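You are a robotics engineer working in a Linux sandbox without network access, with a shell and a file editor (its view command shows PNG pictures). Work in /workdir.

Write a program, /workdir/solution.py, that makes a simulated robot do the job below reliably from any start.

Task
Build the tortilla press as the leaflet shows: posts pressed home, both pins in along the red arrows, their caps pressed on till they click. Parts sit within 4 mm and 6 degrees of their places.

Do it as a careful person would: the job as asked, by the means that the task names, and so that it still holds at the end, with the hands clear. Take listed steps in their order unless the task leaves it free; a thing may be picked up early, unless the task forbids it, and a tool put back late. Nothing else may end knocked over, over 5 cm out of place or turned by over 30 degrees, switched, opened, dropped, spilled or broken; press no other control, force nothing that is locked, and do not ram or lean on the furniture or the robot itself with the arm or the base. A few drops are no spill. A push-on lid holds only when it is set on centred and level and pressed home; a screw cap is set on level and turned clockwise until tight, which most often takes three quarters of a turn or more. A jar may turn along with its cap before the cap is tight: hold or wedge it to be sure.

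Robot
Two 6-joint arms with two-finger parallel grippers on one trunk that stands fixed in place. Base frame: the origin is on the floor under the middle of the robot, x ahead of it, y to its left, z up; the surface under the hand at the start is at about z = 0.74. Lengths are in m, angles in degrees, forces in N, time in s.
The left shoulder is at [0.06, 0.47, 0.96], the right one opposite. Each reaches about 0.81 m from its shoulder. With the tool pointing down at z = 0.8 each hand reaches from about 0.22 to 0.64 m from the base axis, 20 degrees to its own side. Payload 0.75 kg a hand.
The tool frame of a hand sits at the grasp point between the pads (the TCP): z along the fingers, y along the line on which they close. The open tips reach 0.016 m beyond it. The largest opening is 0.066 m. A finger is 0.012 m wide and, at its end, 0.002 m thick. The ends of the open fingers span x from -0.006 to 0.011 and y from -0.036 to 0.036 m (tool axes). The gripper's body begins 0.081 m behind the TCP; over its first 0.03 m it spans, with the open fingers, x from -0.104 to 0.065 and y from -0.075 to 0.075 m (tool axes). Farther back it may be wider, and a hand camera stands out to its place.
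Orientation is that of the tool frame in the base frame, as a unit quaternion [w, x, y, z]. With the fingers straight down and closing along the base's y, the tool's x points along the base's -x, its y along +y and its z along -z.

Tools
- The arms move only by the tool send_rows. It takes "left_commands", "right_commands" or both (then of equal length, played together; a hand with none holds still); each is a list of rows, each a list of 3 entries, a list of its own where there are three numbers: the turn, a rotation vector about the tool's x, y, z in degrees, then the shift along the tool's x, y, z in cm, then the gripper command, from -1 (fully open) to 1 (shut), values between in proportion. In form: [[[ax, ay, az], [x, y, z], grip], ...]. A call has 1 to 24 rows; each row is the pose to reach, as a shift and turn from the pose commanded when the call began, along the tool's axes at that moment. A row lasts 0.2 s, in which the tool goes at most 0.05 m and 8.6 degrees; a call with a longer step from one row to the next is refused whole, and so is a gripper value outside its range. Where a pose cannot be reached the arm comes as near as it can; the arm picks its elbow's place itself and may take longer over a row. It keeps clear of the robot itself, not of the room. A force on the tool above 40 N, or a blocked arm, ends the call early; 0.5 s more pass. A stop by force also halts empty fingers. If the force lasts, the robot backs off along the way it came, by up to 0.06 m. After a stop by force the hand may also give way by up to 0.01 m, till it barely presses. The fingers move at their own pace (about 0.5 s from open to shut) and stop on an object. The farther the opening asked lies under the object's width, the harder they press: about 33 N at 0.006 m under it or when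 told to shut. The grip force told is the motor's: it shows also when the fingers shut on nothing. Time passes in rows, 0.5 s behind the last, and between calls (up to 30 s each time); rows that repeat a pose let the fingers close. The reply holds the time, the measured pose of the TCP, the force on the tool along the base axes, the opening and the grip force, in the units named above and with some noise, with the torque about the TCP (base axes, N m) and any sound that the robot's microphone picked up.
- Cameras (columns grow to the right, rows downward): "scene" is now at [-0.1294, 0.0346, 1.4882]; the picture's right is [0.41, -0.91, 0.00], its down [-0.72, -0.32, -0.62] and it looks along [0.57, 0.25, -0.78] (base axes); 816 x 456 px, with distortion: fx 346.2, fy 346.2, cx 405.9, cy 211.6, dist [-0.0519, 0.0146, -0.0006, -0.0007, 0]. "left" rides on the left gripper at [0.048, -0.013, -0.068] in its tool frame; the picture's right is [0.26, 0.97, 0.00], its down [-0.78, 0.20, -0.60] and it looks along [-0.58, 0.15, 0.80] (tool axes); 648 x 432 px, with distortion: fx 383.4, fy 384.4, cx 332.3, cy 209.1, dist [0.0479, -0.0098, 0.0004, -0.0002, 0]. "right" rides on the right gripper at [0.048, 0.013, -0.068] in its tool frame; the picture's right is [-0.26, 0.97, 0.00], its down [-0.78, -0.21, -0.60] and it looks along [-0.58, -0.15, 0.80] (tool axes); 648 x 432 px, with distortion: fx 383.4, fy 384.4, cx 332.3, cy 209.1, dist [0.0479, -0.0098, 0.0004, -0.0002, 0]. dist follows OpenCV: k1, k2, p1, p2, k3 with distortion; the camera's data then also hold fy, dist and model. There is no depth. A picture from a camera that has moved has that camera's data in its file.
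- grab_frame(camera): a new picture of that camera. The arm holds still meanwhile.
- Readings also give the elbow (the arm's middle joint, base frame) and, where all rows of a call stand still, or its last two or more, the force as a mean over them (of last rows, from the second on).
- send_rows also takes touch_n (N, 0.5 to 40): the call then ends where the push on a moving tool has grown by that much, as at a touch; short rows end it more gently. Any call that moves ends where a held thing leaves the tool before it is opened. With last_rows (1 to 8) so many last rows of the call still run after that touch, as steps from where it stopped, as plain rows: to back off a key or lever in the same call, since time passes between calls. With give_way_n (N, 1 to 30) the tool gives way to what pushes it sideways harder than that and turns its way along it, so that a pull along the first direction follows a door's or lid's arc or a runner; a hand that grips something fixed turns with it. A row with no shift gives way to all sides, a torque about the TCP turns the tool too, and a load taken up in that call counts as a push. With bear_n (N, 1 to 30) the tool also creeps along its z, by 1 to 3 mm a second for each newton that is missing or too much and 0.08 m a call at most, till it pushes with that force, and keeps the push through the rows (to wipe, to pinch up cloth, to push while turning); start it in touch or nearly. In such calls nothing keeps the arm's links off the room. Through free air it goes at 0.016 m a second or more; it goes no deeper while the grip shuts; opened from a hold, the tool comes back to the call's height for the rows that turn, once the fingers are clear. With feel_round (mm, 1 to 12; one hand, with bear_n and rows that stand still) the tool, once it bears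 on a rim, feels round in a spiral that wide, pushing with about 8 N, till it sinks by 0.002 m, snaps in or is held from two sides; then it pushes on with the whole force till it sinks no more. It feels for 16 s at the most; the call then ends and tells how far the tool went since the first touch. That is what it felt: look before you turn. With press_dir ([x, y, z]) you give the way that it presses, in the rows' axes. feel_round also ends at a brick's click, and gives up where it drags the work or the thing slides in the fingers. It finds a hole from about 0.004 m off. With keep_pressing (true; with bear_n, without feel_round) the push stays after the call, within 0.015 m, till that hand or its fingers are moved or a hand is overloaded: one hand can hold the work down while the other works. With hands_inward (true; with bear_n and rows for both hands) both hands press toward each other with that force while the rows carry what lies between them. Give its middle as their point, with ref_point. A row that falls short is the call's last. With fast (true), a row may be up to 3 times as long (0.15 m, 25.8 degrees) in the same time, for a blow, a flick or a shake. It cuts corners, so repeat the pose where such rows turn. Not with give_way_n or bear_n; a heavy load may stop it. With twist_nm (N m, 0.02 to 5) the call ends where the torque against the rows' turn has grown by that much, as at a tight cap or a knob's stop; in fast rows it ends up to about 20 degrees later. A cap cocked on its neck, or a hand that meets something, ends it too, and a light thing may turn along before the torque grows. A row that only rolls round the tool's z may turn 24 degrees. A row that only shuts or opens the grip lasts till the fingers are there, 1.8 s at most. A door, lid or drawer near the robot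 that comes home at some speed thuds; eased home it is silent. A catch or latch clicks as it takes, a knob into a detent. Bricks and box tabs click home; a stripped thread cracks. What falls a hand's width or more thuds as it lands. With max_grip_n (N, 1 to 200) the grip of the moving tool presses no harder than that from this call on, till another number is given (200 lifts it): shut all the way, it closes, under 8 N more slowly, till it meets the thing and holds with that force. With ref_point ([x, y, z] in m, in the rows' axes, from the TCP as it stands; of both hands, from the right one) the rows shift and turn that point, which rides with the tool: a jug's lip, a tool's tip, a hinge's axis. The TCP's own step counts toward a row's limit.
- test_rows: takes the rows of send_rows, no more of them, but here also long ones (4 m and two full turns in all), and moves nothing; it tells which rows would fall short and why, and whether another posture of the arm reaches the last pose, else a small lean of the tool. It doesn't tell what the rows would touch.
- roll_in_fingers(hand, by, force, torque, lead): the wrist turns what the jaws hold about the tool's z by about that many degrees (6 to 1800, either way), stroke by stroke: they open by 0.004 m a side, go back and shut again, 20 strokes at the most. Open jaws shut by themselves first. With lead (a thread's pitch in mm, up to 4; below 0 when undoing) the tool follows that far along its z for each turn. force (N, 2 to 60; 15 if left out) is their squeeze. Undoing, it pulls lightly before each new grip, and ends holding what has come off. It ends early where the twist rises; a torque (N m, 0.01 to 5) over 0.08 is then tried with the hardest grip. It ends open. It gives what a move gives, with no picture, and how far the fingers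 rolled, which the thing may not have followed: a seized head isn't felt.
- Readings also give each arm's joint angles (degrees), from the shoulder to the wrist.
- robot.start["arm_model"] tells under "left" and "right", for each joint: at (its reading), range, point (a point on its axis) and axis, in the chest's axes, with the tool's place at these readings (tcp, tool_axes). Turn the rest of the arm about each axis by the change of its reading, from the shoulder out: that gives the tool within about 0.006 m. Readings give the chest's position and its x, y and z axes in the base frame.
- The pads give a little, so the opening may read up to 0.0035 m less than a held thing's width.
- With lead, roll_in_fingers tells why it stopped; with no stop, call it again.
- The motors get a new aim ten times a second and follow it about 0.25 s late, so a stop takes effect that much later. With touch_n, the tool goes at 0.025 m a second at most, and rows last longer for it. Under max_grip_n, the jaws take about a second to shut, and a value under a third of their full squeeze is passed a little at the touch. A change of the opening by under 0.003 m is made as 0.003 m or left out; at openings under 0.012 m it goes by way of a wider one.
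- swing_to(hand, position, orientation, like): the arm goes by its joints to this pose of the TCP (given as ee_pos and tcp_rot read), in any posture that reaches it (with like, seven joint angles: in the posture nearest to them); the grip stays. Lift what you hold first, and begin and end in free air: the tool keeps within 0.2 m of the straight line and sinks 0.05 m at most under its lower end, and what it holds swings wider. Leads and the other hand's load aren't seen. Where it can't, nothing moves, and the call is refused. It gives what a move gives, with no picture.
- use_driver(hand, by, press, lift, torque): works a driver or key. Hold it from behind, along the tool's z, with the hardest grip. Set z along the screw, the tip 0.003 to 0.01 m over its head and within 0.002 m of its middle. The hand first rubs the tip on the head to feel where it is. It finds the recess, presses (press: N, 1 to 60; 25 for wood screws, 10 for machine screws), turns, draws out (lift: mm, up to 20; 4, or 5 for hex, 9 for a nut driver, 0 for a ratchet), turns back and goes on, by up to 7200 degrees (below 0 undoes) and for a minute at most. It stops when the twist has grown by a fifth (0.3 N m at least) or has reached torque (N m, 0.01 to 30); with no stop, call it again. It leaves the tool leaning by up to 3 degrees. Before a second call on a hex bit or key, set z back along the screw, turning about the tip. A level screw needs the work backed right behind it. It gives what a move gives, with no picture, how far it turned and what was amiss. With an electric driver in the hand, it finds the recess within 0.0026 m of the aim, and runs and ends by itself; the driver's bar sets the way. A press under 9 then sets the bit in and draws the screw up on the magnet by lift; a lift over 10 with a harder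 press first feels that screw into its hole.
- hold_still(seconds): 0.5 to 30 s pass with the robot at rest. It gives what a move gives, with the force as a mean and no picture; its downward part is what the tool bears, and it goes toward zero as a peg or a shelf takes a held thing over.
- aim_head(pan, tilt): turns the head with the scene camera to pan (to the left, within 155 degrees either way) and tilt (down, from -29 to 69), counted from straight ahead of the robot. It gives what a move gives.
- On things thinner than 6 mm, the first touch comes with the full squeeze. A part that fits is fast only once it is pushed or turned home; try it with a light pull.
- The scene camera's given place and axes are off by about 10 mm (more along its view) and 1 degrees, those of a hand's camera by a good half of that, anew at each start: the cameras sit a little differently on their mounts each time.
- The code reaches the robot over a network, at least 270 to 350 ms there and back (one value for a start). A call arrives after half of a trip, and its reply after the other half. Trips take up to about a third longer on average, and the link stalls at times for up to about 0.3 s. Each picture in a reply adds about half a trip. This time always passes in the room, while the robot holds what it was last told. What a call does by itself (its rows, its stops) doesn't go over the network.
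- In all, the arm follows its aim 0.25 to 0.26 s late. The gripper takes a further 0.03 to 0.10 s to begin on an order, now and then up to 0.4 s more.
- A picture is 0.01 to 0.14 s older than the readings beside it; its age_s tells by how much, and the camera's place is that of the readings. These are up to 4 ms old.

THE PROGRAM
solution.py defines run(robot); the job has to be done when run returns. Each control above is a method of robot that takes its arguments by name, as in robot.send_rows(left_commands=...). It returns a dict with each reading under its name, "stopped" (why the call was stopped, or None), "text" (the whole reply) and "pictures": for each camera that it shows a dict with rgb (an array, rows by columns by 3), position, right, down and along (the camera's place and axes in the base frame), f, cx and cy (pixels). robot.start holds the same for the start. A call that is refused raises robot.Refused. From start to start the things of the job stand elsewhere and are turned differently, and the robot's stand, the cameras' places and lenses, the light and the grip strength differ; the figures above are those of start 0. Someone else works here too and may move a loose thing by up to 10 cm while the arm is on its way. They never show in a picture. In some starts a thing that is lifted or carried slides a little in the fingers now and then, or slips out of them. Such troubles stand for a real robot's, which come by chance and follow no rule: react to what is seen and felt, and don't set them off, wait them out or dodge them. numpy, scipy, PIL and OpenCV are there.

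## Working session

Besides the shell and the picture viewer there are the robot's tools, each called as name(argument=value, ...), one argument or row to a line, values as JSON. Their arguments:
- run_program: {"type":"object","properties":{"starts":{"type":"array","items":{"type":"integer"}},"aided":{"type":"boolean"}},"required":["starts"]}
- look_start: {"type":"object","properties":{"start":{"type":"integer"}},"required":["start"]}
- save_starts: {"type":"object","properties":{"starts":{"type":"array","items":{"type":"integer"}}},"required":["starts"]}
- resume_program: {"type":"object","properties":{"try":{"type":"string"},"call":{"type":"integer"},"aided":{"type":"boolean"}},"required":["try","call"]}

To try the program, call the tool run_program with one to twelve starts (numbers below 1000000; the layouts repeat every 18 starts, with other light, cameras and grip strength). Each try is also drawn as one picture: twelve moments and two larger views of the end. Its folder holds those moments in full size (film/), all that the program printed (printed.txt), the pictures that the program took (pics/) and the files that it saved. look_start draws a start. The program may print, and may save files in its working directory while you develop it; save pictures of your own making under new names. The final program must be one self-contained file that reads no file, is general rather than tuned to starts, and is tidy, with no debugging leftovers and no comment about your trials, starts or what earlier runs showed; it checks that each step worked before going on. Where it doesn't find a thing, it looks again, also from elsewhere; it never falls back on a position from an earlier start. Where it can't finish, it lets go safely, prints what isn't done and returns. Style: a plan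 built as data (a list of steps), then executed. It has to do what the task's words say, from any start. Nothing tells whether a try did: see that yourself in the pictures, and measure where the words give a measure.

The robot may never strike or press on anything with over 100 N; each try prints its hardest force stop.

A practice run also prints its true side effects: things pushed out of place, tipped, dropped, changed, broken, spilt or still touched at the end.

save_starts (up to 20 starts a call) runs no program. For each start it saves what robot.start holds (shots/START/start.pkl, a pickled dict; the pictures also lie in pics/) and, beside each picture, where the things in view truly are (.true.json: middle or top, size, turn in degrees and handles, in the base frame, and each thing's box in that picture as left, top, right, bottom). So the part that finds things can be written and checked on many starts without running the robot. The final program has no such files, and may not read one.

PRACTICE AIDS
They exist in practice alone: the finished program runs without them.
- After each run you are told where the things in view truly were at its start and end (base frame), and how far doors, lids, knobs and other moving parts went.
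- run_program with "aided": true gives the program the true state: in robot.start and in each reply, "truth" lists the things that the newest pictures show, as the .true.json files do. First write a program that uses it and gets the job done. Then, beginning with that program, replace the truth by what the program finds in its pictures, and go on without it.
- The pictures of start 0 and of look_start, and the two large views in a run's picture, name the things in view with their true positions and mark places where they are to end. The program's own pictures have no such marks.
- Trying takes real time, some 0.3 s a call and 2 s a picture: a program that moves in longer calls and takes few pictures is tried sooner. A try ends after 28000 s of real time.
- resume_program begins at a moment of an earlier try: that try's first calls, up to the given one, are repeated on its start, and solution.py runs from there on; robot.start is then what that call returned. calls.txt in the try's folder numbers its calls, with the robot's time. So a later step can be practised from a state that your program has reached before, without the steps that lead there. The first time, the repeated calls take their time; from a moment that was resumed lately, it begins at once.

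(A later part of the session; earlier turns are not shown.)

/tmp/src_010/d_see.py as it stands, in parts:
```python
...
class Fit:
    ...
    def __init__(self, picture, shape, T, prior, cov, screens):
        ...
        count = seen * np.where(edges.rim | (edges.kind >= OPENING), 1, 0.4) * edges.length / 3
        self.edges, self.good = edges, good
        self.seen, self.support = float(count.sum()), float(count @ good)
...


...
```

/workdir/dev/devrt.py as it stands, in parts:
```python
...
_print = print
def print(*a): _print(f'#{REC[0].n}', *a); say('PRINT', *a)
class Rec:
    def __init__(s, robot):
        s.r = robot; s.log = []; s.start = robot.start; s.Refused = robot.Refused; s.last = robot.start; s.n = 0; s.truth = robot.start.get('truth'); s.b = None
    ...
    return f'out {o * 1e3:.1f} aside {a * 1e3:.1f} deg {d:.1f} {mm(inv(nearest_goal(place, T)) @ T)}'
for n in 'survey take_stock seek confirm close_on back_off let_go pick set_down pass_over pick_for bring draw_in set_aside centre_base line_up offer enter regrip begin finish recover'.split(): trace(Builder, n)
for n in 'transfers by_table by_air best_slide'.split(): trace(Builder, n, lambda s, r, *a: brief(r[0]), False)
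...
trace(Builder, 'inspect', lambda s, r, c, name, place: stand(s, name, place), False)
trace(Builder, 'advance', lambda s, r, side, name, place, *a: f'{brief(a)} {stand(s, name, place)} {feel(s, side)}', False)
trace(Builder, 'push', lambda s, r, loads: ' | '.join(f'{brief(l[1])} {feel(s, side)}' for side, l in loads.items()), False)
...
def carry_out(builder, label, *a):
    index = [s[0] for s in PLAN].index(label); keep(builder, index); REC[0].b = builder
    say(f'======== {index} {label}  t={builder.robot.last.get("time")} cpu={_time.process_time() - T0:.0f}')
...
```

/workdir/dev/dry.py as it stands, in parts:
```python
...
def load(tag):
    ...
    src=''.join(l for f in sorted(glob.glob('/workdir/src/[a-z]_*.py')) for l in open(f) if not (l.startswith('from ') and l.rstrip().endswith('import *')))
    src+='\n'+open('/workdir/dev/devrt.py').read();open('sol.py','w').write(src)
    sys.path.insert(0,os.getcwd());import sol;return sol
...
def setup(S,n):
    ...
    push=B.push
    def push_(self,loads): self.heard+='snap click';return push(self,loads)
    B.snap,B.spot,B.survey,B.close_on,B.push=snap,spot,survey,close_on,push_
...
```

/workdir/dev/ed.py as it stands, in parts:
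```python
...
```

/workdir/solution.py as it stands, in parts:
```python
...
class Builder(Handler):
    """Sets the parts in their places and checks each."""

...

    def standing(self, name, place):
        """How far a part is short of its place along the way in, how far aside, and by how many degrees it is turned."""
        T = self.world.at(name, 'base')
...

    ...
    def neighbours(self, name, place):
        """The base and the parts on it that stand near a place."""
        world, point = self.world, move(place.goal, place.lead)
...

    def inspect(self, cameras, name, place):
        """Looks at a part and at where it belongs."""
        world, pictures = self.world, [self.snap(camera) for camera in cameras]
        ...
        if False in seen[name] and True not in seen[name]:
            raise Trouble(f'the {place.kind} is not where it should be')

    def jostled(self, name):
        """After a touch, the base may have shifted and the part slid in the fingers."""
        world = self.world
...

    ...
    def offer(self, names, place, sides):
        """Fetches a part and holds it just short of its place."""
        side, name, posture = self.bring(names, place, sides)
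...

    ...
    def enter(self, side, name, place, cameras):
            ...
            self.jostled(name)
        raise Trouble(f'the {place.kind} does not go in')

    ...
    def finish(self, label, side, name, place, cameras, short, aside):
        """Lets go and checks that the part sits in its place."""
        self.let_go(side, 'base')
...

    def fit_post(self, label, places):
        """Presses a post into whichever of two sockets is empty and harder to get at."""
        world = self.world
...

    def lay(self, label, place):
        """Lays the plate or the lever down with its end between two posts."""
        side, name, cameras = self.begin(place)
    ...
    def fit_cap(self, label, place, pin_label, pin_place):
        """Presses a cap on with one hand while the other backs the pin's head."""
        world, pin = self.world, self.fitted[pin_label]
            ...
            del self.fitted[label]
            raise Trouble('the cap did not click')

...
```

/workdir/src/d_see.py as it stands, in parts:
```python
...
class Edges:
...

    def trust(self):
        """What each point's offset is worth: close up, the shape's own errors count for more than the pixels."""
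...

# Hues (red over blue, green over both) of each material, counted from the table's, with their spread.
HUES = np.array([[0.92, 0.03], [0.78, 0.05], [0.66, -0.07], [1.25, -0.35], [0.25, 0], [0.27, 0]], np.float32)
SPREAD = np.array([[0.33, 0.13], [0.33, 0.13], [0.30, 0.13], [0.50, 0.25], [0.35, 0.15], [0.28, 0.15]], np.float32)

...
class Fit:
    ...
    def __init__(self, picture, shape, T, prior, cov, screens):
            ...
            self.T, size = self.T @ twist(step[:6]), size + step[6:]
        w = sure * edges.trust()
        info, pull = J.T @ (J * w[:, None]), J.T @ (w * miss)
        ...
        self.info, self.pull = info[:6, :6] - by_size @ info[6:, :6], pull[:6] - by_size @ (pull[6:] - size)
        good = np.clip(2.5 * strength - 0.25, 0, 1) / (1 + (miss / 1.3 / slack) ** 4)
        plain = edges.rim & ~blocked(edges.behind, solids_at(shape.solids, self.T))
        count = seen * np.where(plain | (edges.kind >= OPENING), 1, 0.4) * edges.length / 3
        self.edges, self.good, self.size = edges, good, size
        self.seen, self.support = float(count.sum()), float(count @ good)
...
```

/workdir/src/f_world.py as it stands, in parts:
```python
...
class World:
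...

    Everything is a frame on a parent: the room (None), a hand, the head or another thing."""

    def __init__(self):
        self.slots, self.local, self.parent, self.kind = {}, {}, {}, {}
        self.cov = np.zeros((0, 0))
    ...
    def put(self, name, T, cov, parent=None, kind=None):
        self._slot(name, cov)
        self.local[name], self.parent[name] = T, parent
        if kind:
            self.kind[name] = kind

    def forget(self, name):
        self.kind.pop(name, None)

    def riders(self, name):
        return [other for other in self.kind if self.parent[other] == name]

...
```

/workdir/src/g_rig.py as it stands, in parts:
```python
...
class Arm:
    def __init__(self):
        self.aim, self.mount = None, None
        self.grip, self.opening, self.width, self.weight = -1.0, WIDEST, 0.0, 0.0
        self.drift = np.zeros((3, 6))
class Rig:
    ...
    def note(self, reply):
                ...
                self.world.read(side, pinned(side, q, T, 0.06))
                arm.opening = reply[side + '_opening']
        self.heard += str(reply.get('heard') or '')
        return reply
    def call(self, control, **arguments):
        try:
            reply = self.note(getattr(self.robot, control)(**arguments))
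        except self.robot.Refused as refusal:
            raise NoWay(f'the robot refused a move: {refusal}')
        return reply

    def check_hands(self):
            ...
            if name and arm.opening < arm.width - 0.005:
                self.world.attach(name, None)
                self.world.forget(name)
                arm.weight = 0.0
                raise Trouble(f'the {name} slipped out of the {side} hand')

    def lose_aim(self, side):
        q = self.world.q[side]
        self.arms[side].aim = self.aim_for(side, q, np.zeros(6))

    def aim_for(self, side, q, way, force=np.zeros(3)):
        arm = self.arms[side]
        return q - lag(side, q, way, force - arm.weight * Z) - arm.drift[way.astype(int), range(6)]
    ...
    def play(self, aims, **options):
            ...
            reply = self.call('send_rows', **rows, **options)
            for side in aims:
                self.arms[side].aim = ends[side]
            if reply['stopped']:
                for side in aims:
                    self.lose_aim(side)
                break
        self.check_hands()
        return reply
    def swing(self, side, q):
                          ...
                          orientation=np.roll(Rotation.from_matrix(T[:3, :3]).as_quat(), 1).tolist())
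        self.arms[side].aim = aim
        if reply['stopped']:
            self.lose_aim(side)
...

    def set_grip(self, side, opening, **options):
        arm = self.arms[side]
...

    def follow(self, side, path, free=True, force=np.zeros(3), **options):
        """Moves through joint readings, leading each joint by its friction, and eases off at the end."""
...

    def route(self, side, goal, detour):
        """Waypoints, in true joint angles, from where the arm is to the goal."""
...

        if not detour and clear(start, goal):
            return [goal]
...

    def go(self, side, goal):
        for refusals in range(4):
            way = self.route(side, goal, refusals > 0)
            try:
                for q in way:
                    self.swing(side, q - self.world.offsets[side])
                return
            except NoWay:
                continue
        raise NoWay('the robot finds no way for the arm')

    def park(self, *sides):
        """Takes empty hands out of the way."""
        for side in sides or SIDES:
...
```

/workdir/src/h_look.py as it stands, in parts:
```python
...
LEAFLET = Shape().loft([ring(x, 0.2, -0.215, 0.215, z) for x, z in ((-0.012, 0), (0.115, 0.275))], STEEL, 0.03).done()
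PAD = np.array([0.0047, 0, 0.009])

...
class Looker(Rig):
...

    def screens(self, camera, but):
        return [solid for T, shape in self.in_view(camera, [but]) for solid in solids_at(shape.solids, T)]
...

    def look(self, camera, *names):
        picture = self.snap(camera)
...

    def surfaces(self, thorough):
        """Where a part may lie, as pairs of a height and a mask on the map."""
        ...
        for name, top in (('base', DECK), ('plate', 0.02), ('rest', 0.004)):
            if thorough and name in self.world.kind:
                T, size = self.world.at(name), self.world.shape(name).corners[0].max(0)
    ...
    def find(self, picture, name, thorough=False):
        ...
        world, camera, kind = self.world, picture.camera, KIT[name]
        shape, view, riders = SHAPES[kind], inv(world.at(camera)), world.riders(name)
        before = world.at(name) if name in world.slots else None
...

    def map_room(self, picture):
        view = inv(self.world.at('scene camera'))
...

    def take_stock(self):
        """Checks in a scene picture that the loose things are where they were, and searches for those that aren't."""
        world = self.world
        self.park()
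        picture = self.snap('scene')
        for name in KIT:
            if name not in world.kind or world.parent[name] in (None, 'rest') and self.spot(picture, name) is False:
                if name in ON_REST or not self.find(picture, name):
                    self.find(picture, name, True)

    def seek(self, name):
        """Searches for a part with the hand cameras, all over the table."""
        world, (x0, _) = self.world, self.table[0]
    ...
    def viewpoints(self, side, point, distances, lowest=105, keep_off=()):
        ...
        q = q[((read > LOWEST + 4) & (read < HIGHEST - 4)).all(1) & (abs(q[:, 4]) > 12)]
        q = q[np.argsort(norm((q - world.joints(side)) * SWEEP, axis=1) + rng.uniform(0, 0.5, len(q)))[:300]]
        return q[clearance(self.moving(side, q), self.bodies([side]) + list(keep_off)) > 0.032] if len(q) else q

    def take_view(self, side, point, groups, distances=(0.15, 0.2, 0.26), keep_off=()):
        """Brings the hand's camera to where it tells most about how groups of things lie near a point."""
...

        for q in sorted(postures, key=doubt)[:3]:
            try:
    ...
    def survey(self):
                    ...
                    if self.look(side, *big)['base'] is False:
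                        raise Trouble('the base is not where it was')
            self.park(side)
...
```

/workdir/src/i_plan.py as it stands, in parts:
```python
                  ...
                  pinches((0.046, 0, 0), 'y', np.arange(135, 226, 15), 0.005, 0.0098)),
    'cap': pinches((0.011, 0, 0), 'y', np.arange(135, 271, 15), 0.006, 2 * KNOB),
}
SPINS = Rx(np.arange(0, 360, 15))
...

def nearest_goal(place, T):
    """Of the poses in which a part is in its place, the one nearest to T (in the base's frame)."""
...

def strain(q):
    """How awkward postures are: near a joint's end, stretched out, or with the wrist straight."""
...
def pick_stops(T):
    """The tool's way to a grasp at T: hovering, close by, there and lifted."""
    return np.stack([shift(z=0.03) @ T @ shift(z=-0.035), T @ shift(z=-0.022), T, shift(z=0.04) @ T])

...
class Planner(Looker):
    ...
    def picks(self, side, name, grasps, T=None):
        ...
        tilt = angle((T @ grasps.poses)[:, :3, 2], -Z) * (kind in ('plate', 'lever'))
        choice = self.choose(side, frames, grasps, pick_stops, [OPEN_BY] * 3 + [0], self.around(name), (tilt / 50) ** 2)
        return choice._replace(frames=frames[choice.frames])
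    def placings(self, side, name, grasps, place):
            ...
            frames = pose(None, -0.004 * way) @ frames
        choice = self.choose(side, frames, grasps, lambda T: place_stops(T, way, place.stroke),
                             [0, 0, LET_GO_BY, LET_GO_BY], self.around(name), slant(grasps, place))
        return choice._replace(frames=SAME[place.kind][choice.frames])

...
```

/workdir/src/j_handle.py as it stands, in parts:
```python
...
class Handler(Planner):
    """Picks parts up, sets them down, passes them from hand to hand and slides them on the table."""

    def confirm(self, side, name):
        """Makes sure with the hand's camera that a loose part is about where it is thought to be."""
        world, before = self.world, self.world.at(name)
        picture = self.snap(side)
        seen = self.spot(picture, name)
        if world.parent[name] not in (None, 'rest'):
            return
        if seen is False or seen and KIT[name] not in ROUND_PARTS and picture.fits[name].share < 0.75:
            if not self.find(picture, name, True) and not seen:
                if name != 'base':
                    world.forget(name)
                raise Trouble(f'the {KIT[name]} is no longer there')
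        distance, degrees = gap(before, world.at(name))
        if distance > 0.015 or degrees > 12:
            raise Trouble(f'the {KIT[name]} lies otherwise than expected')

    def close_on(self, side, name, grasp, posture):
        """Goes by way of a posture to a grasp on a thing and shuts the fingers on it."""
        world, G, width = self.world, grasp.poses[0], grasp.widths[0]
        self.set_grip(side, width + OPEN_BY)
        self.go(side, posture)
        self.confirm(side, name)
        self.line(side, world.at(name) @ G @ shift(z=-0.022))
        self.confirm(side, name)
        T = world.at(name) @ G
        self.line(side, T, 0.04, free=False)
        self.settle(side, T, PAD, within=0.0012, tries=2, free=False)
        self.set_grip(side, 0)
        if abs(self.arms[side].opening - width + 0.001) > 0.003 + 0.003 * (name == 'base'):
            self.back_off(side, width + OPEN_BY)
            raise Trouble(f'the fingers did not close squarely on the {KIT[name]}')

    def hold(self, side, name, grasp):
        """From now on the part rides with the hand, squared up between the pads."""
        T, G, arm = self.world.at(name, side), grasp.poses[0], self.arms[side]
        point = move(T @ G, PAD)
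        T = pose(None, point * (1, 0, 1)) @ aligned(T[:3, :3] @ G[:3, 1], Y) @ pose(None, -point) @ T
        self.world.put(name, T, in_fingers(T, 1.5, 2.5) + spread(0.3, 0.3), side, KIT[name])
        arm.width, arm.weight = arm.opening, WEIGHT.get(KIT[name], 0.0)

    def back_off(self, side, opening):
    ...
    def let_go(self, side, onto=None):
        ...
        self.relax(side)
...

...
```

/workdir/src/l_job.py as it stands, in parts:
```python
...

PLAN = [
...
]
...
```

```bash
cd /workdir; python3 - <<'E'
import sys; sys.path.insert(0,'/workdir/dev')
from ed import *
# ---- seeing
cut('d_see.py','''    def trust(self):''','''

# Hues (red''','''    def tell(self, sure, miss=0.0, size=np.zeros(3)):
        """The information that the points give on the pose, whatever the swelling, and which way their offsets pull.

        Close up, the shape's own errors count for more than the pixels."""
        w = sure * np.minimum(self.length, 12) / (3 + self.scale ** 3 * np.where(self.stuff == STEEL, 1.5, 0.4))
        J = np.c_[self.across, self.swelling]
        info, pull = J.T @ (J * w[:, None]), J.T @ (w * miss)
        by_size = info[:6, 6:] @ inv(info[6:, 6:] + np.eye(3))
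        return info[:6, :6] - by_size @ info[6:, :6], pull[:6] - by_size @ (pull[6:] - size)
''')
cut('d_see.py','''        w = sure * edges.trust()''','''        good = np.clip(2.5''','''        self.info, self.pull = edges.tell(sure, miss, size)
''')
sub('d_see.py','self.edges, self.good, self.size = edges, good, size','self.edges, self.good = edges, good')
# ---- world
sub('f_world.py','''    Everything is a frame on a parent: the room (None), a hand, the head or another thing."""''','''    Everything is a frame on a parent: the room (None), a hand, the head or another thing.
    A part that sits in a hole or socket has its slack noted: how far it can shift there."""''')
sub('f_world.py','self.slots, self.local, self.parent, self.kind = {}, {}, {}, {}','self.slots, self.local, self.parent, self.kind, self.slack = {}, {}, {}, {}, {}')
sub('f_world.py','''        self.local[name], self.parent[name] = T, parent
        if kind:''','''        self.local[name], self.parent[name] = T, parent
        self.slack.pop(name, None)
        if kind:''')
sub('f_world.py','''    def forget(self, name):
        self.kind.pop(name, None)
''','''    def forget(self, name):
        self.attach(name, None)
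        self.kind.pop(name, None)
        self.slack.pop(name, None)
''')
# ---- rig
sub('g_rig.py','''        self.aim, self.mount = None, None
''','''        self.aim, self.aim_known, self.mount, self.force = None, False, None, np.zeros(3)
''')
sub('g_rig.py','''                arm.opening = reply[side + '_opening']
''','''                arm.opening, arm.force = reply[side + '_opening'], np.array(reply[side + '_ft_force'])
''')
sub('g_rig.py','''            reply = self.note(getattr(self.robot, control)(**arguments))
        except self.robot.Refused as refusal:
            raise NoWay(f'the robot refused a move: {refusal}')
        return reply
''','''            return self.note(getattr(self.robot, control)(**arguments))
        except self.robot.Refused as refusal:
            raise NoWay(f'the robot refused a move: {refusal}')
''')
sub('g_rig.py','''                self.world.attach(name, None)
                self.world.forget(name)
                arm.weight = 0.0
                raise Trouble(f'the {name} slipped out of the {side} hand')
''','''                kind, arm.weight = self.world.kind[name], 0.0
                self.world.forget(name)
                raise Trouble(f'the {kind} slipped out of the {side} hand')
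''')
cut('g_rig.py','    def lose_aim(','    def aim_for(','''    def lose_aim(self, side):
        """Guesses the motors' aim from the readings, once a move has been cut short."""
        arm = self.arms[side]
        arm.aim, arm.aim_known = self.aim_for(side, self.world.q[side], np.zeros(6), arm.force + arm.weight * Z), False

''')
sub('g_rig.py','''            for side in aims:
                self.arms[side].aim = ends[side]
            if reply['stopped']:
                for side in aims:
                    self.lose_aim(side)
                break
''','''            reply['stopped'] = reply['stopped'] or ('a row was out of reach' if 'out of reach' in reply['text'] else None)
            for side in aims:
                self.arms[side].aim = ends[side]
                if reply['stopped'] or abs(ends[side] - self.world.q[side]).max() > 30:
                    self.lose_aim(side)
            if reply['stopped']:
                break
''')
sub('g_rig.py','''        self.arms[side].aim = aim
        if reply['stopped']:''','''        self.arms[side].aim, self.arms[side].aim_known = aim, True
        if reply['stopped']:''')
cut('g_rig.py','    def set_grip(','    def follow(','''    def travel(self, side, q):
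        """Goes to a posture as swing does, but in rows."""
        start, aim = self.arms[side].aim, self.aim_for(side, q, np.zeros(6))
        tools = tool_at(side, np.linspace(start, aim, 21))
        distance, degrees = gap(tools[:-1], tools[1:])
        count = int(max(20 * distance.max() / 0.038, 20 * degrees.max() / 6.8, abs(aim - start).max() / 9)) + 1
        reply = self.play({side: np.vstack([np.linspace(start, aim, count + 1)[1:], aim])})
        if reply['stopped'] or abs(self.world.q[side] - q).max() > 15:
            raise Trouble(f'the arm did not get to its posture: {reply["stopped"]}')

    def set_grip(self, side, opening, squeeze=200):
        arm = self.arms[side]
        arm.grip = float(np.clip(1 - 2 * opening / WIDEST, -1, 1))
        return self.play({side: [arm.aim] * 3}, max_grip_n=squeeze)

''')
cut('g_rig.py','    def go(','    def park(','''    def go(self, side, goal):
        """Takes the arm to a posture by a clear way. What it holds is carried in rows."""
        for q in self.route(side, goal):
            q, carrying = q - self.world.offsets[side], self.world.held(side)
            if carrying:
                self.travel(side, q)
            if not carrying or not self.arms[side].aim_known:
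                try:
                    self.swing(side, q)
                except NoWay:
                    self.travel(side, q)

''')
sub('g_rig.py','def route(self, side, goal, detour):','def route(self, side, goal):')
sub('g_rig.py','if not detour and clear(start, goal):','if clear(start, goal):')
# ---- looking
cut('h_look.py','    def screens(','    def look(','''    def screens(self, camera, *but):
        return [solid for T, shape in self.in_view(camera, but) for solid in solids_at(shape.solids, T)]

    def may_have_moved(self, name):
        """How far a thing may have got since it was last seen, short of being taken away."""
        world = self.world
        if name in world.slack:
            return world.slack[name]
        if world.parent[name] in SIDES:
            return in_fingers(world.local[name], 6, 12)
        tipping = float(name not in FLAT)
        return level(world.at(name), 6, 4, tipping, tipping, world.shape(name).middle)

    def spot(self, picture, name):
        """Looks for a thing about where it should be: True if it is there, False if not, None if out of view."""
        world, camera, moved = self.world, picture.camera, self.may_have_moved(name)
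        T, cov = world.at(name, camera), world.doubt(name, camera) + spread(0.4, 0.3)
        fit = picture.fits[name] = locate(picture, world.shape(name), T, cov, self.screens(camera, name), self.rng)
        if fit.seen < 14:
            return None
        if (fit.share < 0.8 or fit.surprise > 15) and moved.any():
            whole, screens = world.whole(name, KIT[name]), self.screens(camera, name, *world.riders(name))
            stayed = Fit(picture, whole, fit.T, T, cov, screens) if world.riders(name) else fit
            other = locate(picture, whole, T, cov + moved, screens, self.rng)
            convincing = other.merit > stayed.merit + 3 + 0.07 * other.seen * (stayed.share > 0.55)
            if convincing and other.share > 0.64 and other.seen > 24 and other.surprise < 40:
                fit = picture.fits[name] = other
                world.loosen(name, moved)
        if fit.share < 0.55 or fit.surprise > 40:
            return False
        world.learn(name, camera, fit.T, fit.info, fit.pull, EDGE_NOISE)
        return True

''')
sub('h_look.py','''PAD = np.array''','''FLAT = ('base', 'rest')
PAD = np.array''')
cut('h_look.py','''        shape, view, riders = SHAPES[kind]''','    def map_room(','''        shape, view, riders = world.whole(name, kind), inv(world.at(camera)), world.riders(name)
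        before = world.at(name) if name in world.slots else None
        explained, doubt = self.explained(picture, [name, *riders]), np.sqrt(np.diag(world.doubt(camera)))
        tipping = thorough and name not in FLAT
        seen = [sighting for height, allowed in self.surfaces(tipping, name) for rest in RESTS[kind][:None if thorough else 1]
                for sighting in sightings(picture, view, explained, allowed, kind, rest, height)]
        if thorough and before is not None:
            seen.append((0.5, before))
        if thorough and 'rest' in world.kind:
            seen += [(0.7, world.at('rest') @ T) for other, T in ON_REST.values() if other == kind
                     and all(gap(world.at(n), world.at('rest') @ T)[0] > 0.01 for n in world.kind if n != name)]
        screens, best, best_merit = self.screens(camera, name, *riders), None, -np.inf
        for score, T in sorted(seen, key=lambda sighting: -sighting[0])[:24]:
            cov = level(T, 5, 5 if shape.radius > 0.02 else 12, 1 + 1000 * doubt[2], 0.5 + np.degrees(doubt[3]) + 3 * tipping, shape.middle)
            fit = locate(picture, shape, view @ T, cov, screens, self.rng)
            merit = fit.merit + score * min(fit.seen, 150) * 0.6
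            if before is not None and shape.radius > 0.1:
                merit -= gap(before, T)[1] / 10
            if fit.share > 0.6 and fit.seen > min(330 * shape.radius, 24) and merit > best_merit:
                best, best_merit = (fit, T, cov), merit
        if best:
            fit, T, cov = best
            world.put(name, T, level(T, 30, 20, 0.5 + 1.5 * tipping, 0.15 + 3 * tipping, shape.middle), None, kind)
            world.learn(name, camera, fit.T, fit.info + inv(4 * cov), fit.pull, EDGE_NOISE)
            picture.fits[name] = fit
        return bool(best)

''')
sub('h_look.py','def surfaces(self, thorough):','def surfaces(self, raised, but):')
sub('h_look.py','if thorough and name in self.world.kind:','if raised and name in self.world.kind and name != but:')
cut('h_look.py','    def take_stock(','    def seek(','''    def take_stock(self):
        """Checks in a scene picture that the loose things are where they were, and searches for those that aren't."""
        world = self.world
        self.park()
        picture = self.snap('scene')
        for name in KIT:
            if name not in world.kind or world.parent[name] in (None, 'rest') and self.spot(picture, name) is False:
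                found = name not in ON_REST and self.find(picture, name) or self.find(picture, name, True)
                if name == 'base' and not found:
                    self.seek(name)

''')
sub('h_look.py','rng.uniform(0, 0.5, len(q))','rng.uniform(0, 0.8, len(q))')
cut('h_look.py','    def take_view(','''        for q in sorted(postures''','''    def take_view(self, side, point, groups, distances=(0.15, 0.2, 0.26), keep_off=(), known=spread(4, 3)):
        """Brings the hand's camera to where it adds most to what is known of how groups of things lie near a point."""
        world, camera = self.world, side + ' camera'
        postures = self.viewpoints(side, point, distances, keep_off=keep_off)[:24 * len(groups)]
        lens = self.mask_fingers(Picture(self.robot.start['pictures'][side]), side)
        screens = {name: solids_at(self.screens(camera, name), world.at(camera)) for group in groups for name in group}

        def doubt(q):
            view, noise = inv(tool_at(side, q) @ world.local[camera]), 0
            for group in groups:
                info = inv(spread(10, 8))
                for name in group:
                    T = world.at(name)
                    edges = Edges(lens, world.shape(name), view @ T, solids_at(screens[name], view), pitch=6)
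                    seen, A = lens.index(edges.uv)[1], adjoint(inv(T) @ pose(None, point))
                    info = info + A.T @ edges.tell(0.4 * seen * (seen.sum() > 10))[0] @ A
                noise = noise + inv(info)
            cov = inv(inv(known) + inv(noise))
            return np.sqrt(np.trace(cov[:3, :3]) + 0.05 ** 2 * np.trace(cov[3:, 3:])) * (1 + 0.25 * norm((q - world.joints(side)) * SWEEP))

''')
# ---- planning
sub('i_plan.py','''    'cap': pinches((0.011, 0, 0), 'y', np.arange(135, 271, 15), 0.006, 2 * KNOB),
''','''    'cap': joined(pinches((0.011, 0, 0), 'y', [165, 180, 195], 0.004, 2 * KNOB),
                  pinches((0.011, 0, 0.002), 'y', [135, 150, 210, 225, 240, 255], 0.0045, 2 * KNOB),
                  pinches((0.013, 0, 0), 'y', [270], 0.005, 2 * KNOB)),
''')
cut('i_plan.py','def nearest_goal(','def strain(','''def likest(kind, T, model):
    """Of the frames that describe a symmetric part at T, the one nearest to a model."""
    if kind in ROUND_PARTS:
        M = inv(T) @ model
        return T @ Rx(np.degrees(np.arctan2(M[2, 1] - M[1, 2], M[1, 1] + M[2, 2])))
    return min(T @ SAME.get(kind, Rx([0])), key=lambda frame: gap(frame, model)[1])


def nearest_goal(place, T):
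    return likest(place.kind, place.goal, T)


def slant(grasps, place):
    """What it costs to push a pin or a cap with the fingers askew to it. A pin goes in by its head, and best in view."""
    if place.kind not in ROUND_PARTS:
        return 0.0
    cost = 1.2 * (1 - grasps.poses[:, :3, 2] @ place.way)
    if place.kind == 'cap':
        return cost
    return np.where(move(grasps.poses, PAD)[:, 0] > 0.005, np.inf, cost + 0.5 * (grasps.poses[:, 0, 0] > 0.3))


''')
sub('i_plan.py','''hovering, close by, there and lifted."""
    return np.stack([shift(z=0.03) @ T @ shift(z=-0.035), T @ shift(z=-0.022), T, shift(z=0.04) @ T])''','''hovering, close by, there, shut and lifted."""
    return np.stack([shift(z=0.03) @ T @ shift(z=-0.035), T @ shift(z=-0.022), T, T, shift(z=0.04) @ T])''')
sub('i_plan.py','pick_stops, [OPEN_BY] * 3 + [0], self.around','pick_stops, [OPEN_BY] * 3 + [0, 0], self.around')
sub('i_plan.py','''        choice = self.choose(side, frames, grasps, lambda T: place_stops(T, way, place.stroke),
                             [0, 0, LET_GO_BY, LET_GO_BY], self.around(name), slant(grasps, place))
''','''        # Pressing down means aiming lower, and the robot won't aim into its own trunk.
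        obstacles = self.around(name) + [(shift(z=0.014), TRUNK)] * ('post' in place.kind)
        choice = self.choose(side, frames, grasps, lambda T: place_stops(T, way, place.stroke),
                             [0, 0, LET_GO_BY, LET_GO_BY], obstacles, slant(grasps, place))
''')
# ---- handling
cut('j_handle.py','    def confirm(','    def hold(','''    def confirm(self, side, name):
        """Makes sure with the hand's camera that a part is about where it is thought to be."""
        world, kind, picture = self.world, KIT[name], self.snap(side)
        before, parent = world.at(name), world.parent[name]
        parent_seen = parent in FLAT and self.spot(picture, parent)
        seen = self.spot(picture, name)
        if parent is None and (seen is False or seen and kind not in ROUND_PARTS and picture.fits[name].share < 0.7):
            if self.find(picture, name, True):
                seen = True
                world.reframe(name, inv(world.at(name)) @ likest(kind, world.at(name), before))
        if seen is False and not (name in world.slack and parent_seen):
            self.lose_sight(name)
            raise Trouble(f'the {kind} is not where it was')
        distance, degrees = gap(before, world.at(name))
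        if distance > 0.015 or degrees > 12:
            raise Trouble(f'the {kind} lies otherwise than expected')

    def lose_sight(self, name):
        """A loose part that isn't where it was thought to be has to be searched for anew."""
        if name not in ('base', *self.fitted.values()) and self.world.parent[name] not in SIDES:
            self.world.forget(name)

    def close_on(self, side, name, grasp, posture):
        """Goes by way of a posture to a grasp on a thing and shuts the fingers on it."""
        world, G, width = self.world, grasp.poses[0], grasp.widths[0]
        self.set_grip(side, width + OPEN_BY)
        self.go(side, posture)
        self.confirm(side, name)
        self.line(side, world.at(name) @ G @ shift(z=-0.022))
        self.confirm(side, name)
        T = world.at(name) @ G
        self.line(side, T, 0.04, free=False)
        self.settle(side, T, PAD, within=0.0012, tries=2, free=False)
        self.set_grip(side, 0)
        most = 0.0002 if KIT[name] in ROUND_PARTS else 0.005 if name == 'base' else 0.002
        if not -0.004 < self.arms[side].opening - width < most:
            self.back_off(side, width + OPEN_BY)
            self.lose_sight(name)
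            raise Trouble(f'the fingers did not close squarely on the {KIT[name]}')

''')
sub('j_handle.py','''slides them on the table."""

''','''slides them on the table."""

    def __init__(self, robot):
        super().__init__(robot)
        self.fitted = {}

''')
sub('j_handle.py','''        self.relax(side)
        world.attach(name, onto)
        world.loosen(name, level(world.at(name), 1, 0.7, 0.7, 0.7, world.shape(name).middle))
        arm.weight = 0.0
''','''        self.relax(side)
        world.attach(name, onto)
        world.loosen(name, level(world.at(name), 1, 0.7, 0.7, 0.7, world.shape(name).middle))
        arm.weight = 0.0
''')
E
cat > src/k_build.py <<'E'
from j_handle import *

# ---------------------------------------------------------------- building the press

FORCES = (8, 14, 20, 26, 32, 37)
LAID = ('plate', 'lever')
PIN_STAGES = (0.070, 0.051, 0.033, 0.018, 0.003)
LIGHT_GRIP, FIRM_GRIP = 8, 16
NUDGES = 0.0015 * np.array([(0, 0), (0, 0), (1, 0), (-1, 0), (0, 1), (0, -1)])


def nudges(place):
    """Small shifts across the way in, to try one after the other."""
    return NUDGES @ np.array([np.cross(place.way, Y), Y]) * (place.kind not in LAID)


class Builder(Handler):
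    """Sets the parts in their places and checks each."""

    def __init__(self, robot):
        super().__init__(robot)
        self.at_work, self.entered = None, False

    def standing(self, name, place):
        """How far a part is short of its place along the way in, how far aside, and by how many degrees it is turned."""
        T = self.world.at(name, 'base')
        goal = nearest_goal(place, T)
        miss = move(goal, place.lead) - move(T, place.lead)
        return miss @ place.way, norm(miss - (miss @ place.way) * place.way), gap(T, goal)[1]

    def started(self, name, place):
        out, aside, degrees = self.standing(name, place)
        return -0.008 < out < place.stroke - 0.003 and aside < (0.005 if 'post' in place.kind else 0.012) and degrees < 10

    def in_line(self, name, place, out, aside=np.zeros(3)):
        """The part's pose on the base, in line with its place and that far short of it."""
        return pose(None, aside - out * place.way) @ nearest_goal(place, self.world.at(name, 'base'))

    def tool_for(self, name, place, out, aside=np.zeros(3)):
        return self.world.at('base') @ self.in_line(name, place, out, aside) @ inv(self.world.local[name])

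    def way(self, place):
        return self.world.at('base')[:3, :3] @ place.way

    def posts(self):
        return [name for name in self.fitted.values() if 'post' in name]

    def seat(self, name, place, out, doubt, slack):
        """Notes that a part is led by its hole or socket; the doubt and the slack along it are in mm."""
        world, along = self.world, abs(place.way)
        world.put(name, self.in_line(name, place, out), spread(0.3 + doubt * along, 0.5), 'base', place.kind)
        world.slack[name] = spread(slack * along, 0)

    # -- watching a part go in

    def neighbours(self, name, place):
        """The base and the parts on it that stand near a place."""
        world, point = self.world, move(place.goal, place.lead)
        return ['base'] + [other for other in world.riders('base') if other != name and
                           outside(move(inv(world.local[other]), point), world.shape(other).solids) < 0.07]

    def inspect(self, cameras, name, place):
        """Looks at a part and at where it belongs."""
        pictures = [self.snap(camera) for camera in cameras]
        seen = {other: [self.spot(picture, other) for picture in pictures] for other in self.neighbours(name, place) + [name]}
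        if False in seen['base'] and not any(True in seen[other] for other in seen if other == 'base' or other in self.posts()):
            raise Trouble('the base is not where it was')
        if False in seen[name] and True not in seen[name]:
            self.lose_sight(name)
            raise Trouble(f'the {place.kind} is not where it should be')

    def jostled(self, name):
        """After a touch, the base may have shifted and the part slid in the fingers."""
        world = self.world
        world.loosen('base', level(world.at('base'), 0.4, 0.2))
        world.loosen(name, in_fingers(world.local[name], 0.6, 1.2))

    def watch(self, side, name, place):
        """Brings the free hand's camera to where it tells most about how the part stands. Gives the cameras to look with."""
        world, other = self.world, OTHER[side]
        if world.held(other):
            return [side]
        home = self.tool_for(name, place, 0)
        stops = np.array([self.tool_for(name, place, place.stroke / 2), home, home @ shift(z=-0.03), shift(z=0.02) @ home @ shift(z=-0.03)])
        keep_off = [body for q in joints_near(side, stops, world.joints(side)) if np.isfinite(q).all() for body in arm_bodies(side, q, 0.05)]
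        mouth = move(world.at('base') @ place.goal, place.lead) - 1.15 * place.stroke * self.way(place)
        groups = [[name], [n for n in self.neighbours(name, place) if n == 'base' or n in self.posts()]]
        to_mouth = adjoint(pose(None, -mouth) @ world.at(name))
        known = to_mouth @ world.doubt(name, 'base') @ to_mouth.T + spread(0.2, 0.2)
        if self.arms[other].opening < WIDEST - 0.003:
            self.set_grip(other, WIDEST)
        return [other, side] if self.take_view(other, mouth, groups, keep_off=keep_off, known=known) else [side]

    def line_up(self, side, name, place, out, cameras, aside=np.zeros(3)):
        world = self.world
        for _ in range(3):
            self.inspect(cameras, name, place)
            T = self.tool_for(name, place, out, aside)
            distance, degrees = gap(world.at(side), T)
            far = distance > 0.004 or degrees > 2
            if far:
                self.line(side, T, 0.04)
            self.settle(side, T, move(world.local[name], place.lead), self.way(place))
            if not far:
                return

    # -- the stages of setting a part in

    def offer(self, names, place, sides):
        """Fetches a part and holds it just short of its place."""
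        side, name, posture = self.bring(names, place, sides)
        self.park(OTHER[side])
        self.go(side, posture)
        self.inspect([side], name, place)
        self.at_work, self.entered = (side, name, place), False
        self.line(side, self.tool_for(name, place, place.stroke + 0.008))
        if place.kind in ROUND_PARTS:
            self.inspect(self.watch(side, name, place)[:1], name, place)
        return side, name, self.watch(side, name, place)

    def take_hold(self, name, sides, costs=0.0, push=np.zeros(3)):
        """Shuts one of the hands on a part that is on the base, with room to push it that far. Gives hand and grasp."""
        world, grasps, T = self.world, GRASPS[KIT[name]], self.world.at(name)
        frames = T @ SPINS if KIT[name] in ROUND_PARTS else T[None]
        free = [side for side in SIDES if not world.held(side)]
        choices = {side: self.choose(side, frames, grasps, lambda at: np.concatenate([pick_stops(at)[:3], [pose(None, push) @ at]]),
                                     [OPEN_BY] * 3 + [LET_GO_BY], self.bodies([name, *free]), costs) for side in sides if side in free}
        side = min(choices, key=lambda side: choices[side].costs.min(), default=None)
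        if not side or not np.isfinite(choices[side].costs.min()):
            raise NoWay(f'there is no way to take hold of the {KIT[name]} on the base')
        g = choices[side].costs.argmin()
        self.park(OTHER[side])
        world.reframe(name, inv(T) @ frames[choices[side].frames[g]])
        self.close_on(side, name, grasps.only(g), choices[side].postures[g])
        return side, grasps.only(g)

    def regrip(self, name, place, sides):
        push = max(self.standing(name, place)[0] - 0.002, 0) * self.way(place)
        side, grasp = self.take_hold(name, sides, slant(GRASPS[place.kind], place), push)
        self.hold(side, name, grasp)
        return side

    def begin(self, place, sides=tuple(SIDES)):
        """Gets a part into a hand at its place, newly offered or taken hold of again. Gives hand, part and cameras."""
        world = self.world
        names = [name for name, kind in KIT.items() if kind == place.kind and name not in self.fitted.values()]
        self.take_stock()
        if not set(names) & set(world.kind):
            self.seek(names[0])
        names = [name for name in names if name in world.kind]
        for name in names:
            if world.parent[name] not in SIDES and self.started(name, place):
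                side = self.regrip(name, place, sides)
                self.at_work, self.entered = (side, name, place), True
                return side, name, self.watch(side, name, place)
        self.centre_base(9)
        return self.offer(names, place, sides)

    def advance(self, side, name, place, out, force=1.0, aside=np.zeros(3), sway=0.0):
        """Moves a part along the way in, swaying from side to side if it has to find a slot. Gives the force it meets."""
        depths = np.linspace(self.standing(name, place)[0], out, 7)[1:-1] if sway else ()
        via = [self.tool_for(name, place, depth, (-1) ** i * sway * X) for i, depth in enumerate(depths)]
        self.line(side, self.tool_for(name, place, out, aside), 0.01 if sway else 0.025, via, free=False, force=-force * self.way(place))
        self.jostled(name)
        return -self.arms[side].force @ self.way(place) * (self.standing(name, place)[0] > out + 0.0005)

    def enter(self, side, name, place, cameras):
        """Gets the leading end of the part into its opening. Gives the cameras that now watch it."""
        for attempt, aside in enumerate(nudges(place)):
            if self.entered:
                break
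            if attempt % 2:
                cameras = self.watch(side, name, place) if not self.world.held(OTHER[side]) else cameras
            self.line_up(side, name, place, place.stroke + 0.0035, cameras, aside)
            if place.kind != 'pin' or self.advance(side, name, place, place.stroke - 0.004, 0.5, aside) < 6:
                sway = min(0.001 * (attempt + 1), 0.0025) * (place.kind in LAID)
                self.advance(side, name, place, place.stroke - 0.009, 0.5, aside, sway)
            self.inspect(cameras, name, place)
            self.entered = self.standing(name, place)[0] < place.stroke - 0.0045
            if not self.entered:
                self.line(side, pose(None, -0.006 * self.way(place)) @ self.world.at(side), free=False)
                self.jostled(name)
        if not self.entered:
            raise Trouble(f'the {place.kind} does not go in')
        return cameras

    def press(self, *work):
        """Presses parts toward their places, harder each time, till something snaps home. Gives whether it did."""
        for force in FORCES:
            snapped = 'snap' in self.heard
            self.push({side: (self.tool_for(name, place, self.standing(name, place)[0]), -force * self.way(place))
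                       for side, name, place in work})
            if snapped:
                break
        self.relax(*[side for side, _, _ in work])
        return 'snap' in self.heard

    def leave(self, side, name, place):
        """Lets go of a part that is in its opening."""
        out = self.standing(name, place)[0]
        self.let_go(side, 'base')
        if place.kind not in LAID:
            self.seat(name, place, out, 2, 12 if place.kind == 'pin' else 4)

    def finish(self, label, cameras, short):
        """Lets go and checks that the part sits in its place."""
        (side, name, place), self.at_work = self.at_work, None
        self.leave(side, name, place)
        self.inspect(cameras, name, place)
        out, aside, degrees = self.standing(name, place)
        if out > short or aside > 0.0022 or degrees > 4:
            raise Trouble(f'the {place.kind} is {1000 * out:.1f} mm short of its place and {1000 * aside:.1f} mm aside')
        self.fitted[label] = name

    # -- the steps of the leaflet

    def fit_post(self, label, places):
        """Presses a post into whichever of two sockets is empty and harder to get at."""
        world = self.world
        empty = [place for place in places if not any(self.started(name, place) for name in self.posts())]
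        loose = [world.at(name)[:3, 3] for name in world.kind if KIT[name] == places[0].kind and world.parent[name] is None]
        begun = [place for place in empty for name in world.kind if KIT[name] == place.kind and self.started(name, place)]
        source = shoulder(nearer_side(np.mean(loose or [-Y], 0)))
        place = max(begun or empty, key=lambda place: abs((world.at('base') @ place.goal)[1, 3] - source[1]))
        self.heard *= bool(begun)
        side, name, cameras = self.begin(place)
        cameras = self.enter(side, name, place, cameras)
        self.advance(side, name, place, 0)
        snapped = self.press((side, name, place))
        self.finish(label, cameras, 0.003 if snapped else 0.0005)
        self.seat(name, place, 0, 0, 0)

    def lay(self, label, place):
        """Lays the plate or the lever down with its end between two posts."""
        side, name, cameras = self.begin(place)
        cameras = self.enter(side, name, place, cameras)
        self.advance(side, name, place, 0.004, 0)
        self.inspect(cameras, name, place)
        self.settle(side, self.tool_for(name, place, 0.004), move(self.world.local[name], place.lead), Z, tries=3, free=False)
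        self.advance(side, name, place, -0.001, self.arms[side].weight + 1.5)
        self.finish(label, cameras, 0.002)
        self.world.slack[name] = spread(np.array([0.5, 1.5, 0.3]), np.array([0.3, 0.3, 0.7]))

    def steady(self, side, place):
        """Holds the post at the far end of a pin's way, so that the base stays put. Gives whether it can."""
        far_end = move(place.goal, place.lead)
        try:
            self.take_hold(min(self.posts(), key=lambda name: norm(self.world.local[name][:3, 3] - far_end)), [side])
        except NoWay:
            return False
        return True

    def fit_pin(self, label, place):
        """Slides a pin through in a light grip, so that it lines itself up. If it sticks, the other hand holds the press."""
        side, name, cameras = self.begin(place)
        stuck, steadied = 2 * self.entered, False
        cameras = self.enter(side, name, place, cameras)
        for attempt, aside in enumerate(nudges(place)):
            if stuck + attempt >= 2 and not steadied:
                steadied = self.steady(OTHER[side], place)
            self.set_grip(side, 0, FIRM_GRIP if steadied else LIGHT_GRIP)
            stages = [out for out in PIN_STAGES if out < self.standing(name, place)[0] - 0.003]
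            if all(self.advance(side, name, place, out, 1.5, aside) < (14 if steadied else 7) for out in stages):
                break
            self.advance(side, name, place, self.standing(name, place)[0] + 0.004, 0)
            self.inspect(cameras, name, place)
        if steadied:
            self.back_off(OTHER[side], self.arms[OTHER[side]].opening + LET_GO_BY)
        self.finish(label, cameras, 0.009)

    def fit_cap(self, label, place, pin_label, pin_place):
        """Presses a cap on with one hand while the other backs the pin's head."""
        world, pin = self.world, self.fitted[pin_label]
        side, name, cameras = self.begin(place, [nearer_side(move(world.at('base'), X))])
        if not self.entered:
            self.heard = ''
            self.line_up(side, name, place, place.stroke + 0.005, cameras)
        backer = self.regrip(pin, pin_place, [OTHER[side]])
        self.arms[backer].weight = 0.0
        self.advance(backer, pin, pin_place, 0, 2)
        self.enter(side, name, place, [side, backer])
        self.advance(side, name, place, 0.002)
        if not self.press((side, name, place), (backer, pin, pin_place)):
            raise Trouble('the cap did not click')
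        world.loosen('base', level(world.at('base'), 2, 1))
        self.fitted[label], self.at_work = name, None
        self.leave(backer, pin, pin_place)
        self.leave(side, name, place)

    def check_press(self, places):
        """Looks the finished press over from both sides."""
        world, seen = self.world, {}
        self.take_stock()
        for side in SIDES:
            self.set_grip(side, WIDEST)
            if self.take_view(side, move(world.at('base'), 0.06 * Z), [self.posts()], (0.3, 0.36)):
                for name, there in self.look(side, 'base', *self.fitted.values()).items():
                    seen.setdefault(name, []).append(there)
            self.park(side)
        for label, name in self.fitted.items():
            out, aside, degrees = min((self.standing(name, place) for place in places if place.kind == KIT[name]), key=lambda s: s[1])
            if True not in seen.get(name, []) or np.hypot(out, aside) > 0.004 or degrees > 6:
                raise Trouble(f'the {label} is not seen in its place')

    # -- mishaps

    def recover(self):
        """After a mishap: what is in its opening is let go there, what isn't is drawn back, and so are empty hands."""
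        world = self.world
        for side in SIDES:
            name = world.held(side)
            if name in self.fitted.values():
                self.let_go(side, 'base')
            elif not name and clearance(self.moving(side, world.joints(side)[None]), self.bodies([side]))[0] < 0.012:
                self.back_off(side, min(self.arms[side].opening + LET_GO_BY, WIDEST))
        if self.at_work:
            (side, name, place), self.at_work = self.at_work, None
            if world.held(side) != name:
                self.back_off(side, 0.03)
            elif self.entered and place.kind not in LAID:
                self.leave(side, name, place)
            else:
                back = max(place.stroke + 0.012 - self.standing(name, place)[0], 0.012)
                self.line(side, pose(None, -back * self.way(place)) @ world.at(side), free=False)

    def empty_hand(self, side):
        """Sets down what a hand still holds, and takes the hand out of the way."""
        if self.world.held(side):
            self.set_aside(self.world.held(side), ())
        self.park(side)
E
python3 - <<'E'
import sys; sys.path.insert(0,'/workdir/dev')
from ed import *
cut('l_job.py',"    ('clear the hands'",None,'''    ('look the press over', lambda builder, _: builder.check_press(PLACES)),
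]
TRIES = 7


def carry_out(builder, label, action, *arguments):
    """Tries a step until it has worked, or too often."""
    for attempt in range(TRIES):
        try:
            if attempt:
                builder.recover()
            action(builder, label, *arguments)
            return True
        except Exception as trouble:
            print(f'{label}: {trouble}')
    return False


def build(builder, steps):
    for done, step in enumerate(steps):
        if not carry_out(builder, *step):
            carry_out(builder, 'let go', lambda builder, _: builder.recover())
            for side in SIDES:
                carry_out(builder, 'clear the hands', lambda builder, _: builder.empty_hand(side))
            print('Not done:', ', '.join(label for label, *_ in steps[done:]))
            return
    print('The press is built.')


def run(robot):
    build(Builder(robot), PLAN)
''')
sub('l_job.py','''
PLAN = [''','''PLACES = [*SHORT_SOCKETS, *TALL_SOCKETS, PLATE, LEVER, PLATE_PIN, PLATE_CAP, LEVER_PIN, LEVER_CAP]

PLAN = [''')
p='/workdir/dev/devrt.py';s=open(p).read()
s=s.replace("def print(*a): _print(f'#{REC[0].n}', *a); say('PRINT', *a)","""def print(*a):
    _print(f'#{REC[0].n}', *a); say('PRINT', *a); e = sys.exc_info()[1]
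    if e is not None and not isinstance(e, Trouble): say(traceback.format_exc()); _print('BUG', traceback.format_exc()[-400:])""")
s=s.replace("enter regrip begin finish recover'","enter regrip begin finish recover steady check_press empty_hand'")
s=s.replace("""    index = [s[0] for s in PLAN].index(label); keep""","""    if label not in [s[0] for s in PLAN]: return _carry(builder, label, *a)
    index = [s[0] for s in PLAN].index(label); keep""")
s=s.replace("f'{brief(a)} {stand(s, name, place)} {feel(s, side)}'","f'{brief(a[:2])} met {r:.1f} {stand(s, name, place)} {feel(s, side)}'")
open(p,'w').write(s)
p='/workdir/dev/dry.py';s=open(p).read()
s=s.replace("def push_(self,loads): self.heard+='snap click';","def push_(self,loads): self.heard+='snap';")
open(p,'w').write(s)
E
./build.sh dev/devrt.py; time python3 dev/dry.py all
```

```text
2634 solution.py
1 t=712 calls=441 pics=149 cpu=31 base [380. -44. -81.] slide_r=1 air=1 | #441 The press is built.
0 t=900 calls=537 pics=169 cpu=50 base [387.  23.  92.] slide=1 down=2 air=2 drag=3 | #537 The press is built.
3 t=118 calls=73 pics=24 cpu=9 base [418.  -3.  84.] slide_r=1 down=1 drag=2 | #72 second short post: there is no way to pick up the short post | #73 second short post: there is no way to pick up the short post | #73 Not done: second short post, first tall post, second tall post, plate, plate pin, plate cap, lever, lever
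2 t=742 calls=461 pics=153 cpu=38 base [358.  42. -91.] air=3 | #461 The press is built.
4 t=806 calls=491 pics=158 cpu=46 base [375. -62. -93.] slide_r=1 down=1 air=2 | #491 The press is built.
5 t=772 calls=476 pics=158 cpu=36 base [390.  40. -96.] slide=2 down=1 air=1 | #476 The press is built.
7 t=797 calls=493 pics=163 cpu=41 base [383. -28. -98.] slide_r=1 down=2 air=2 | #493 The press is built.
6 t=818 calls=504 pics=163 cpu=44 base [380.  41. -95.] slide=1 down=2 air=2 | #504 The press is built.
9 t=793 calls=478 pics=157 cpu=39 base [374. -19.  80.] slide_r=1 air=3 | #478 The press is built.
8 t=853 calls=511 pics=162 cpu=41 base [408. -58. -96.] slide_r=1 down=1 air=2 drag=2 | #511 The press is built.
11 t=780 calls=474 pics=157 cpu=37 base [436.  39. -96.] slide=1 air=3 | #474 The press is built.
10 t=833 calls=511 pics=168 cpu=39 base [437. -37. -99.] slide_r=1 down=3 air=2 | #511 The press is built.
13 t=749 calls=461 pics=153 cpu=35 base [387. -24. -88.] slide_r=1 air=2 | #461 The press is built.
12 t=795 calls=488 pics=158 cpu=40 base [411.  21. -91.] down=1 air=3 | #488 The press is built.
14 t=847 calls=519 pics=169 cpu=34 base [380.  57. -84.] slide=2 down=2 air=2 drag=1 | #519 The press is built.
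15 t=852 calls=514 pics=166 cpu=41 base [387.  48.  98.] slide=1 down=1 air=4 | #514 The press is built.
16 t=982 calls=585 pics=183 cpu=45 base [378.  92.  94.] slide=2 down=2 air=6 | #585 The press is built.
17 t=836 calls=508 pics=162 cpu=45 base [391. -50. -97.] slide_r=2 down=1 air=2 | #508 The press is built.
real	6m5.598s
user	11m33.609s
sys	0m8.684s
```

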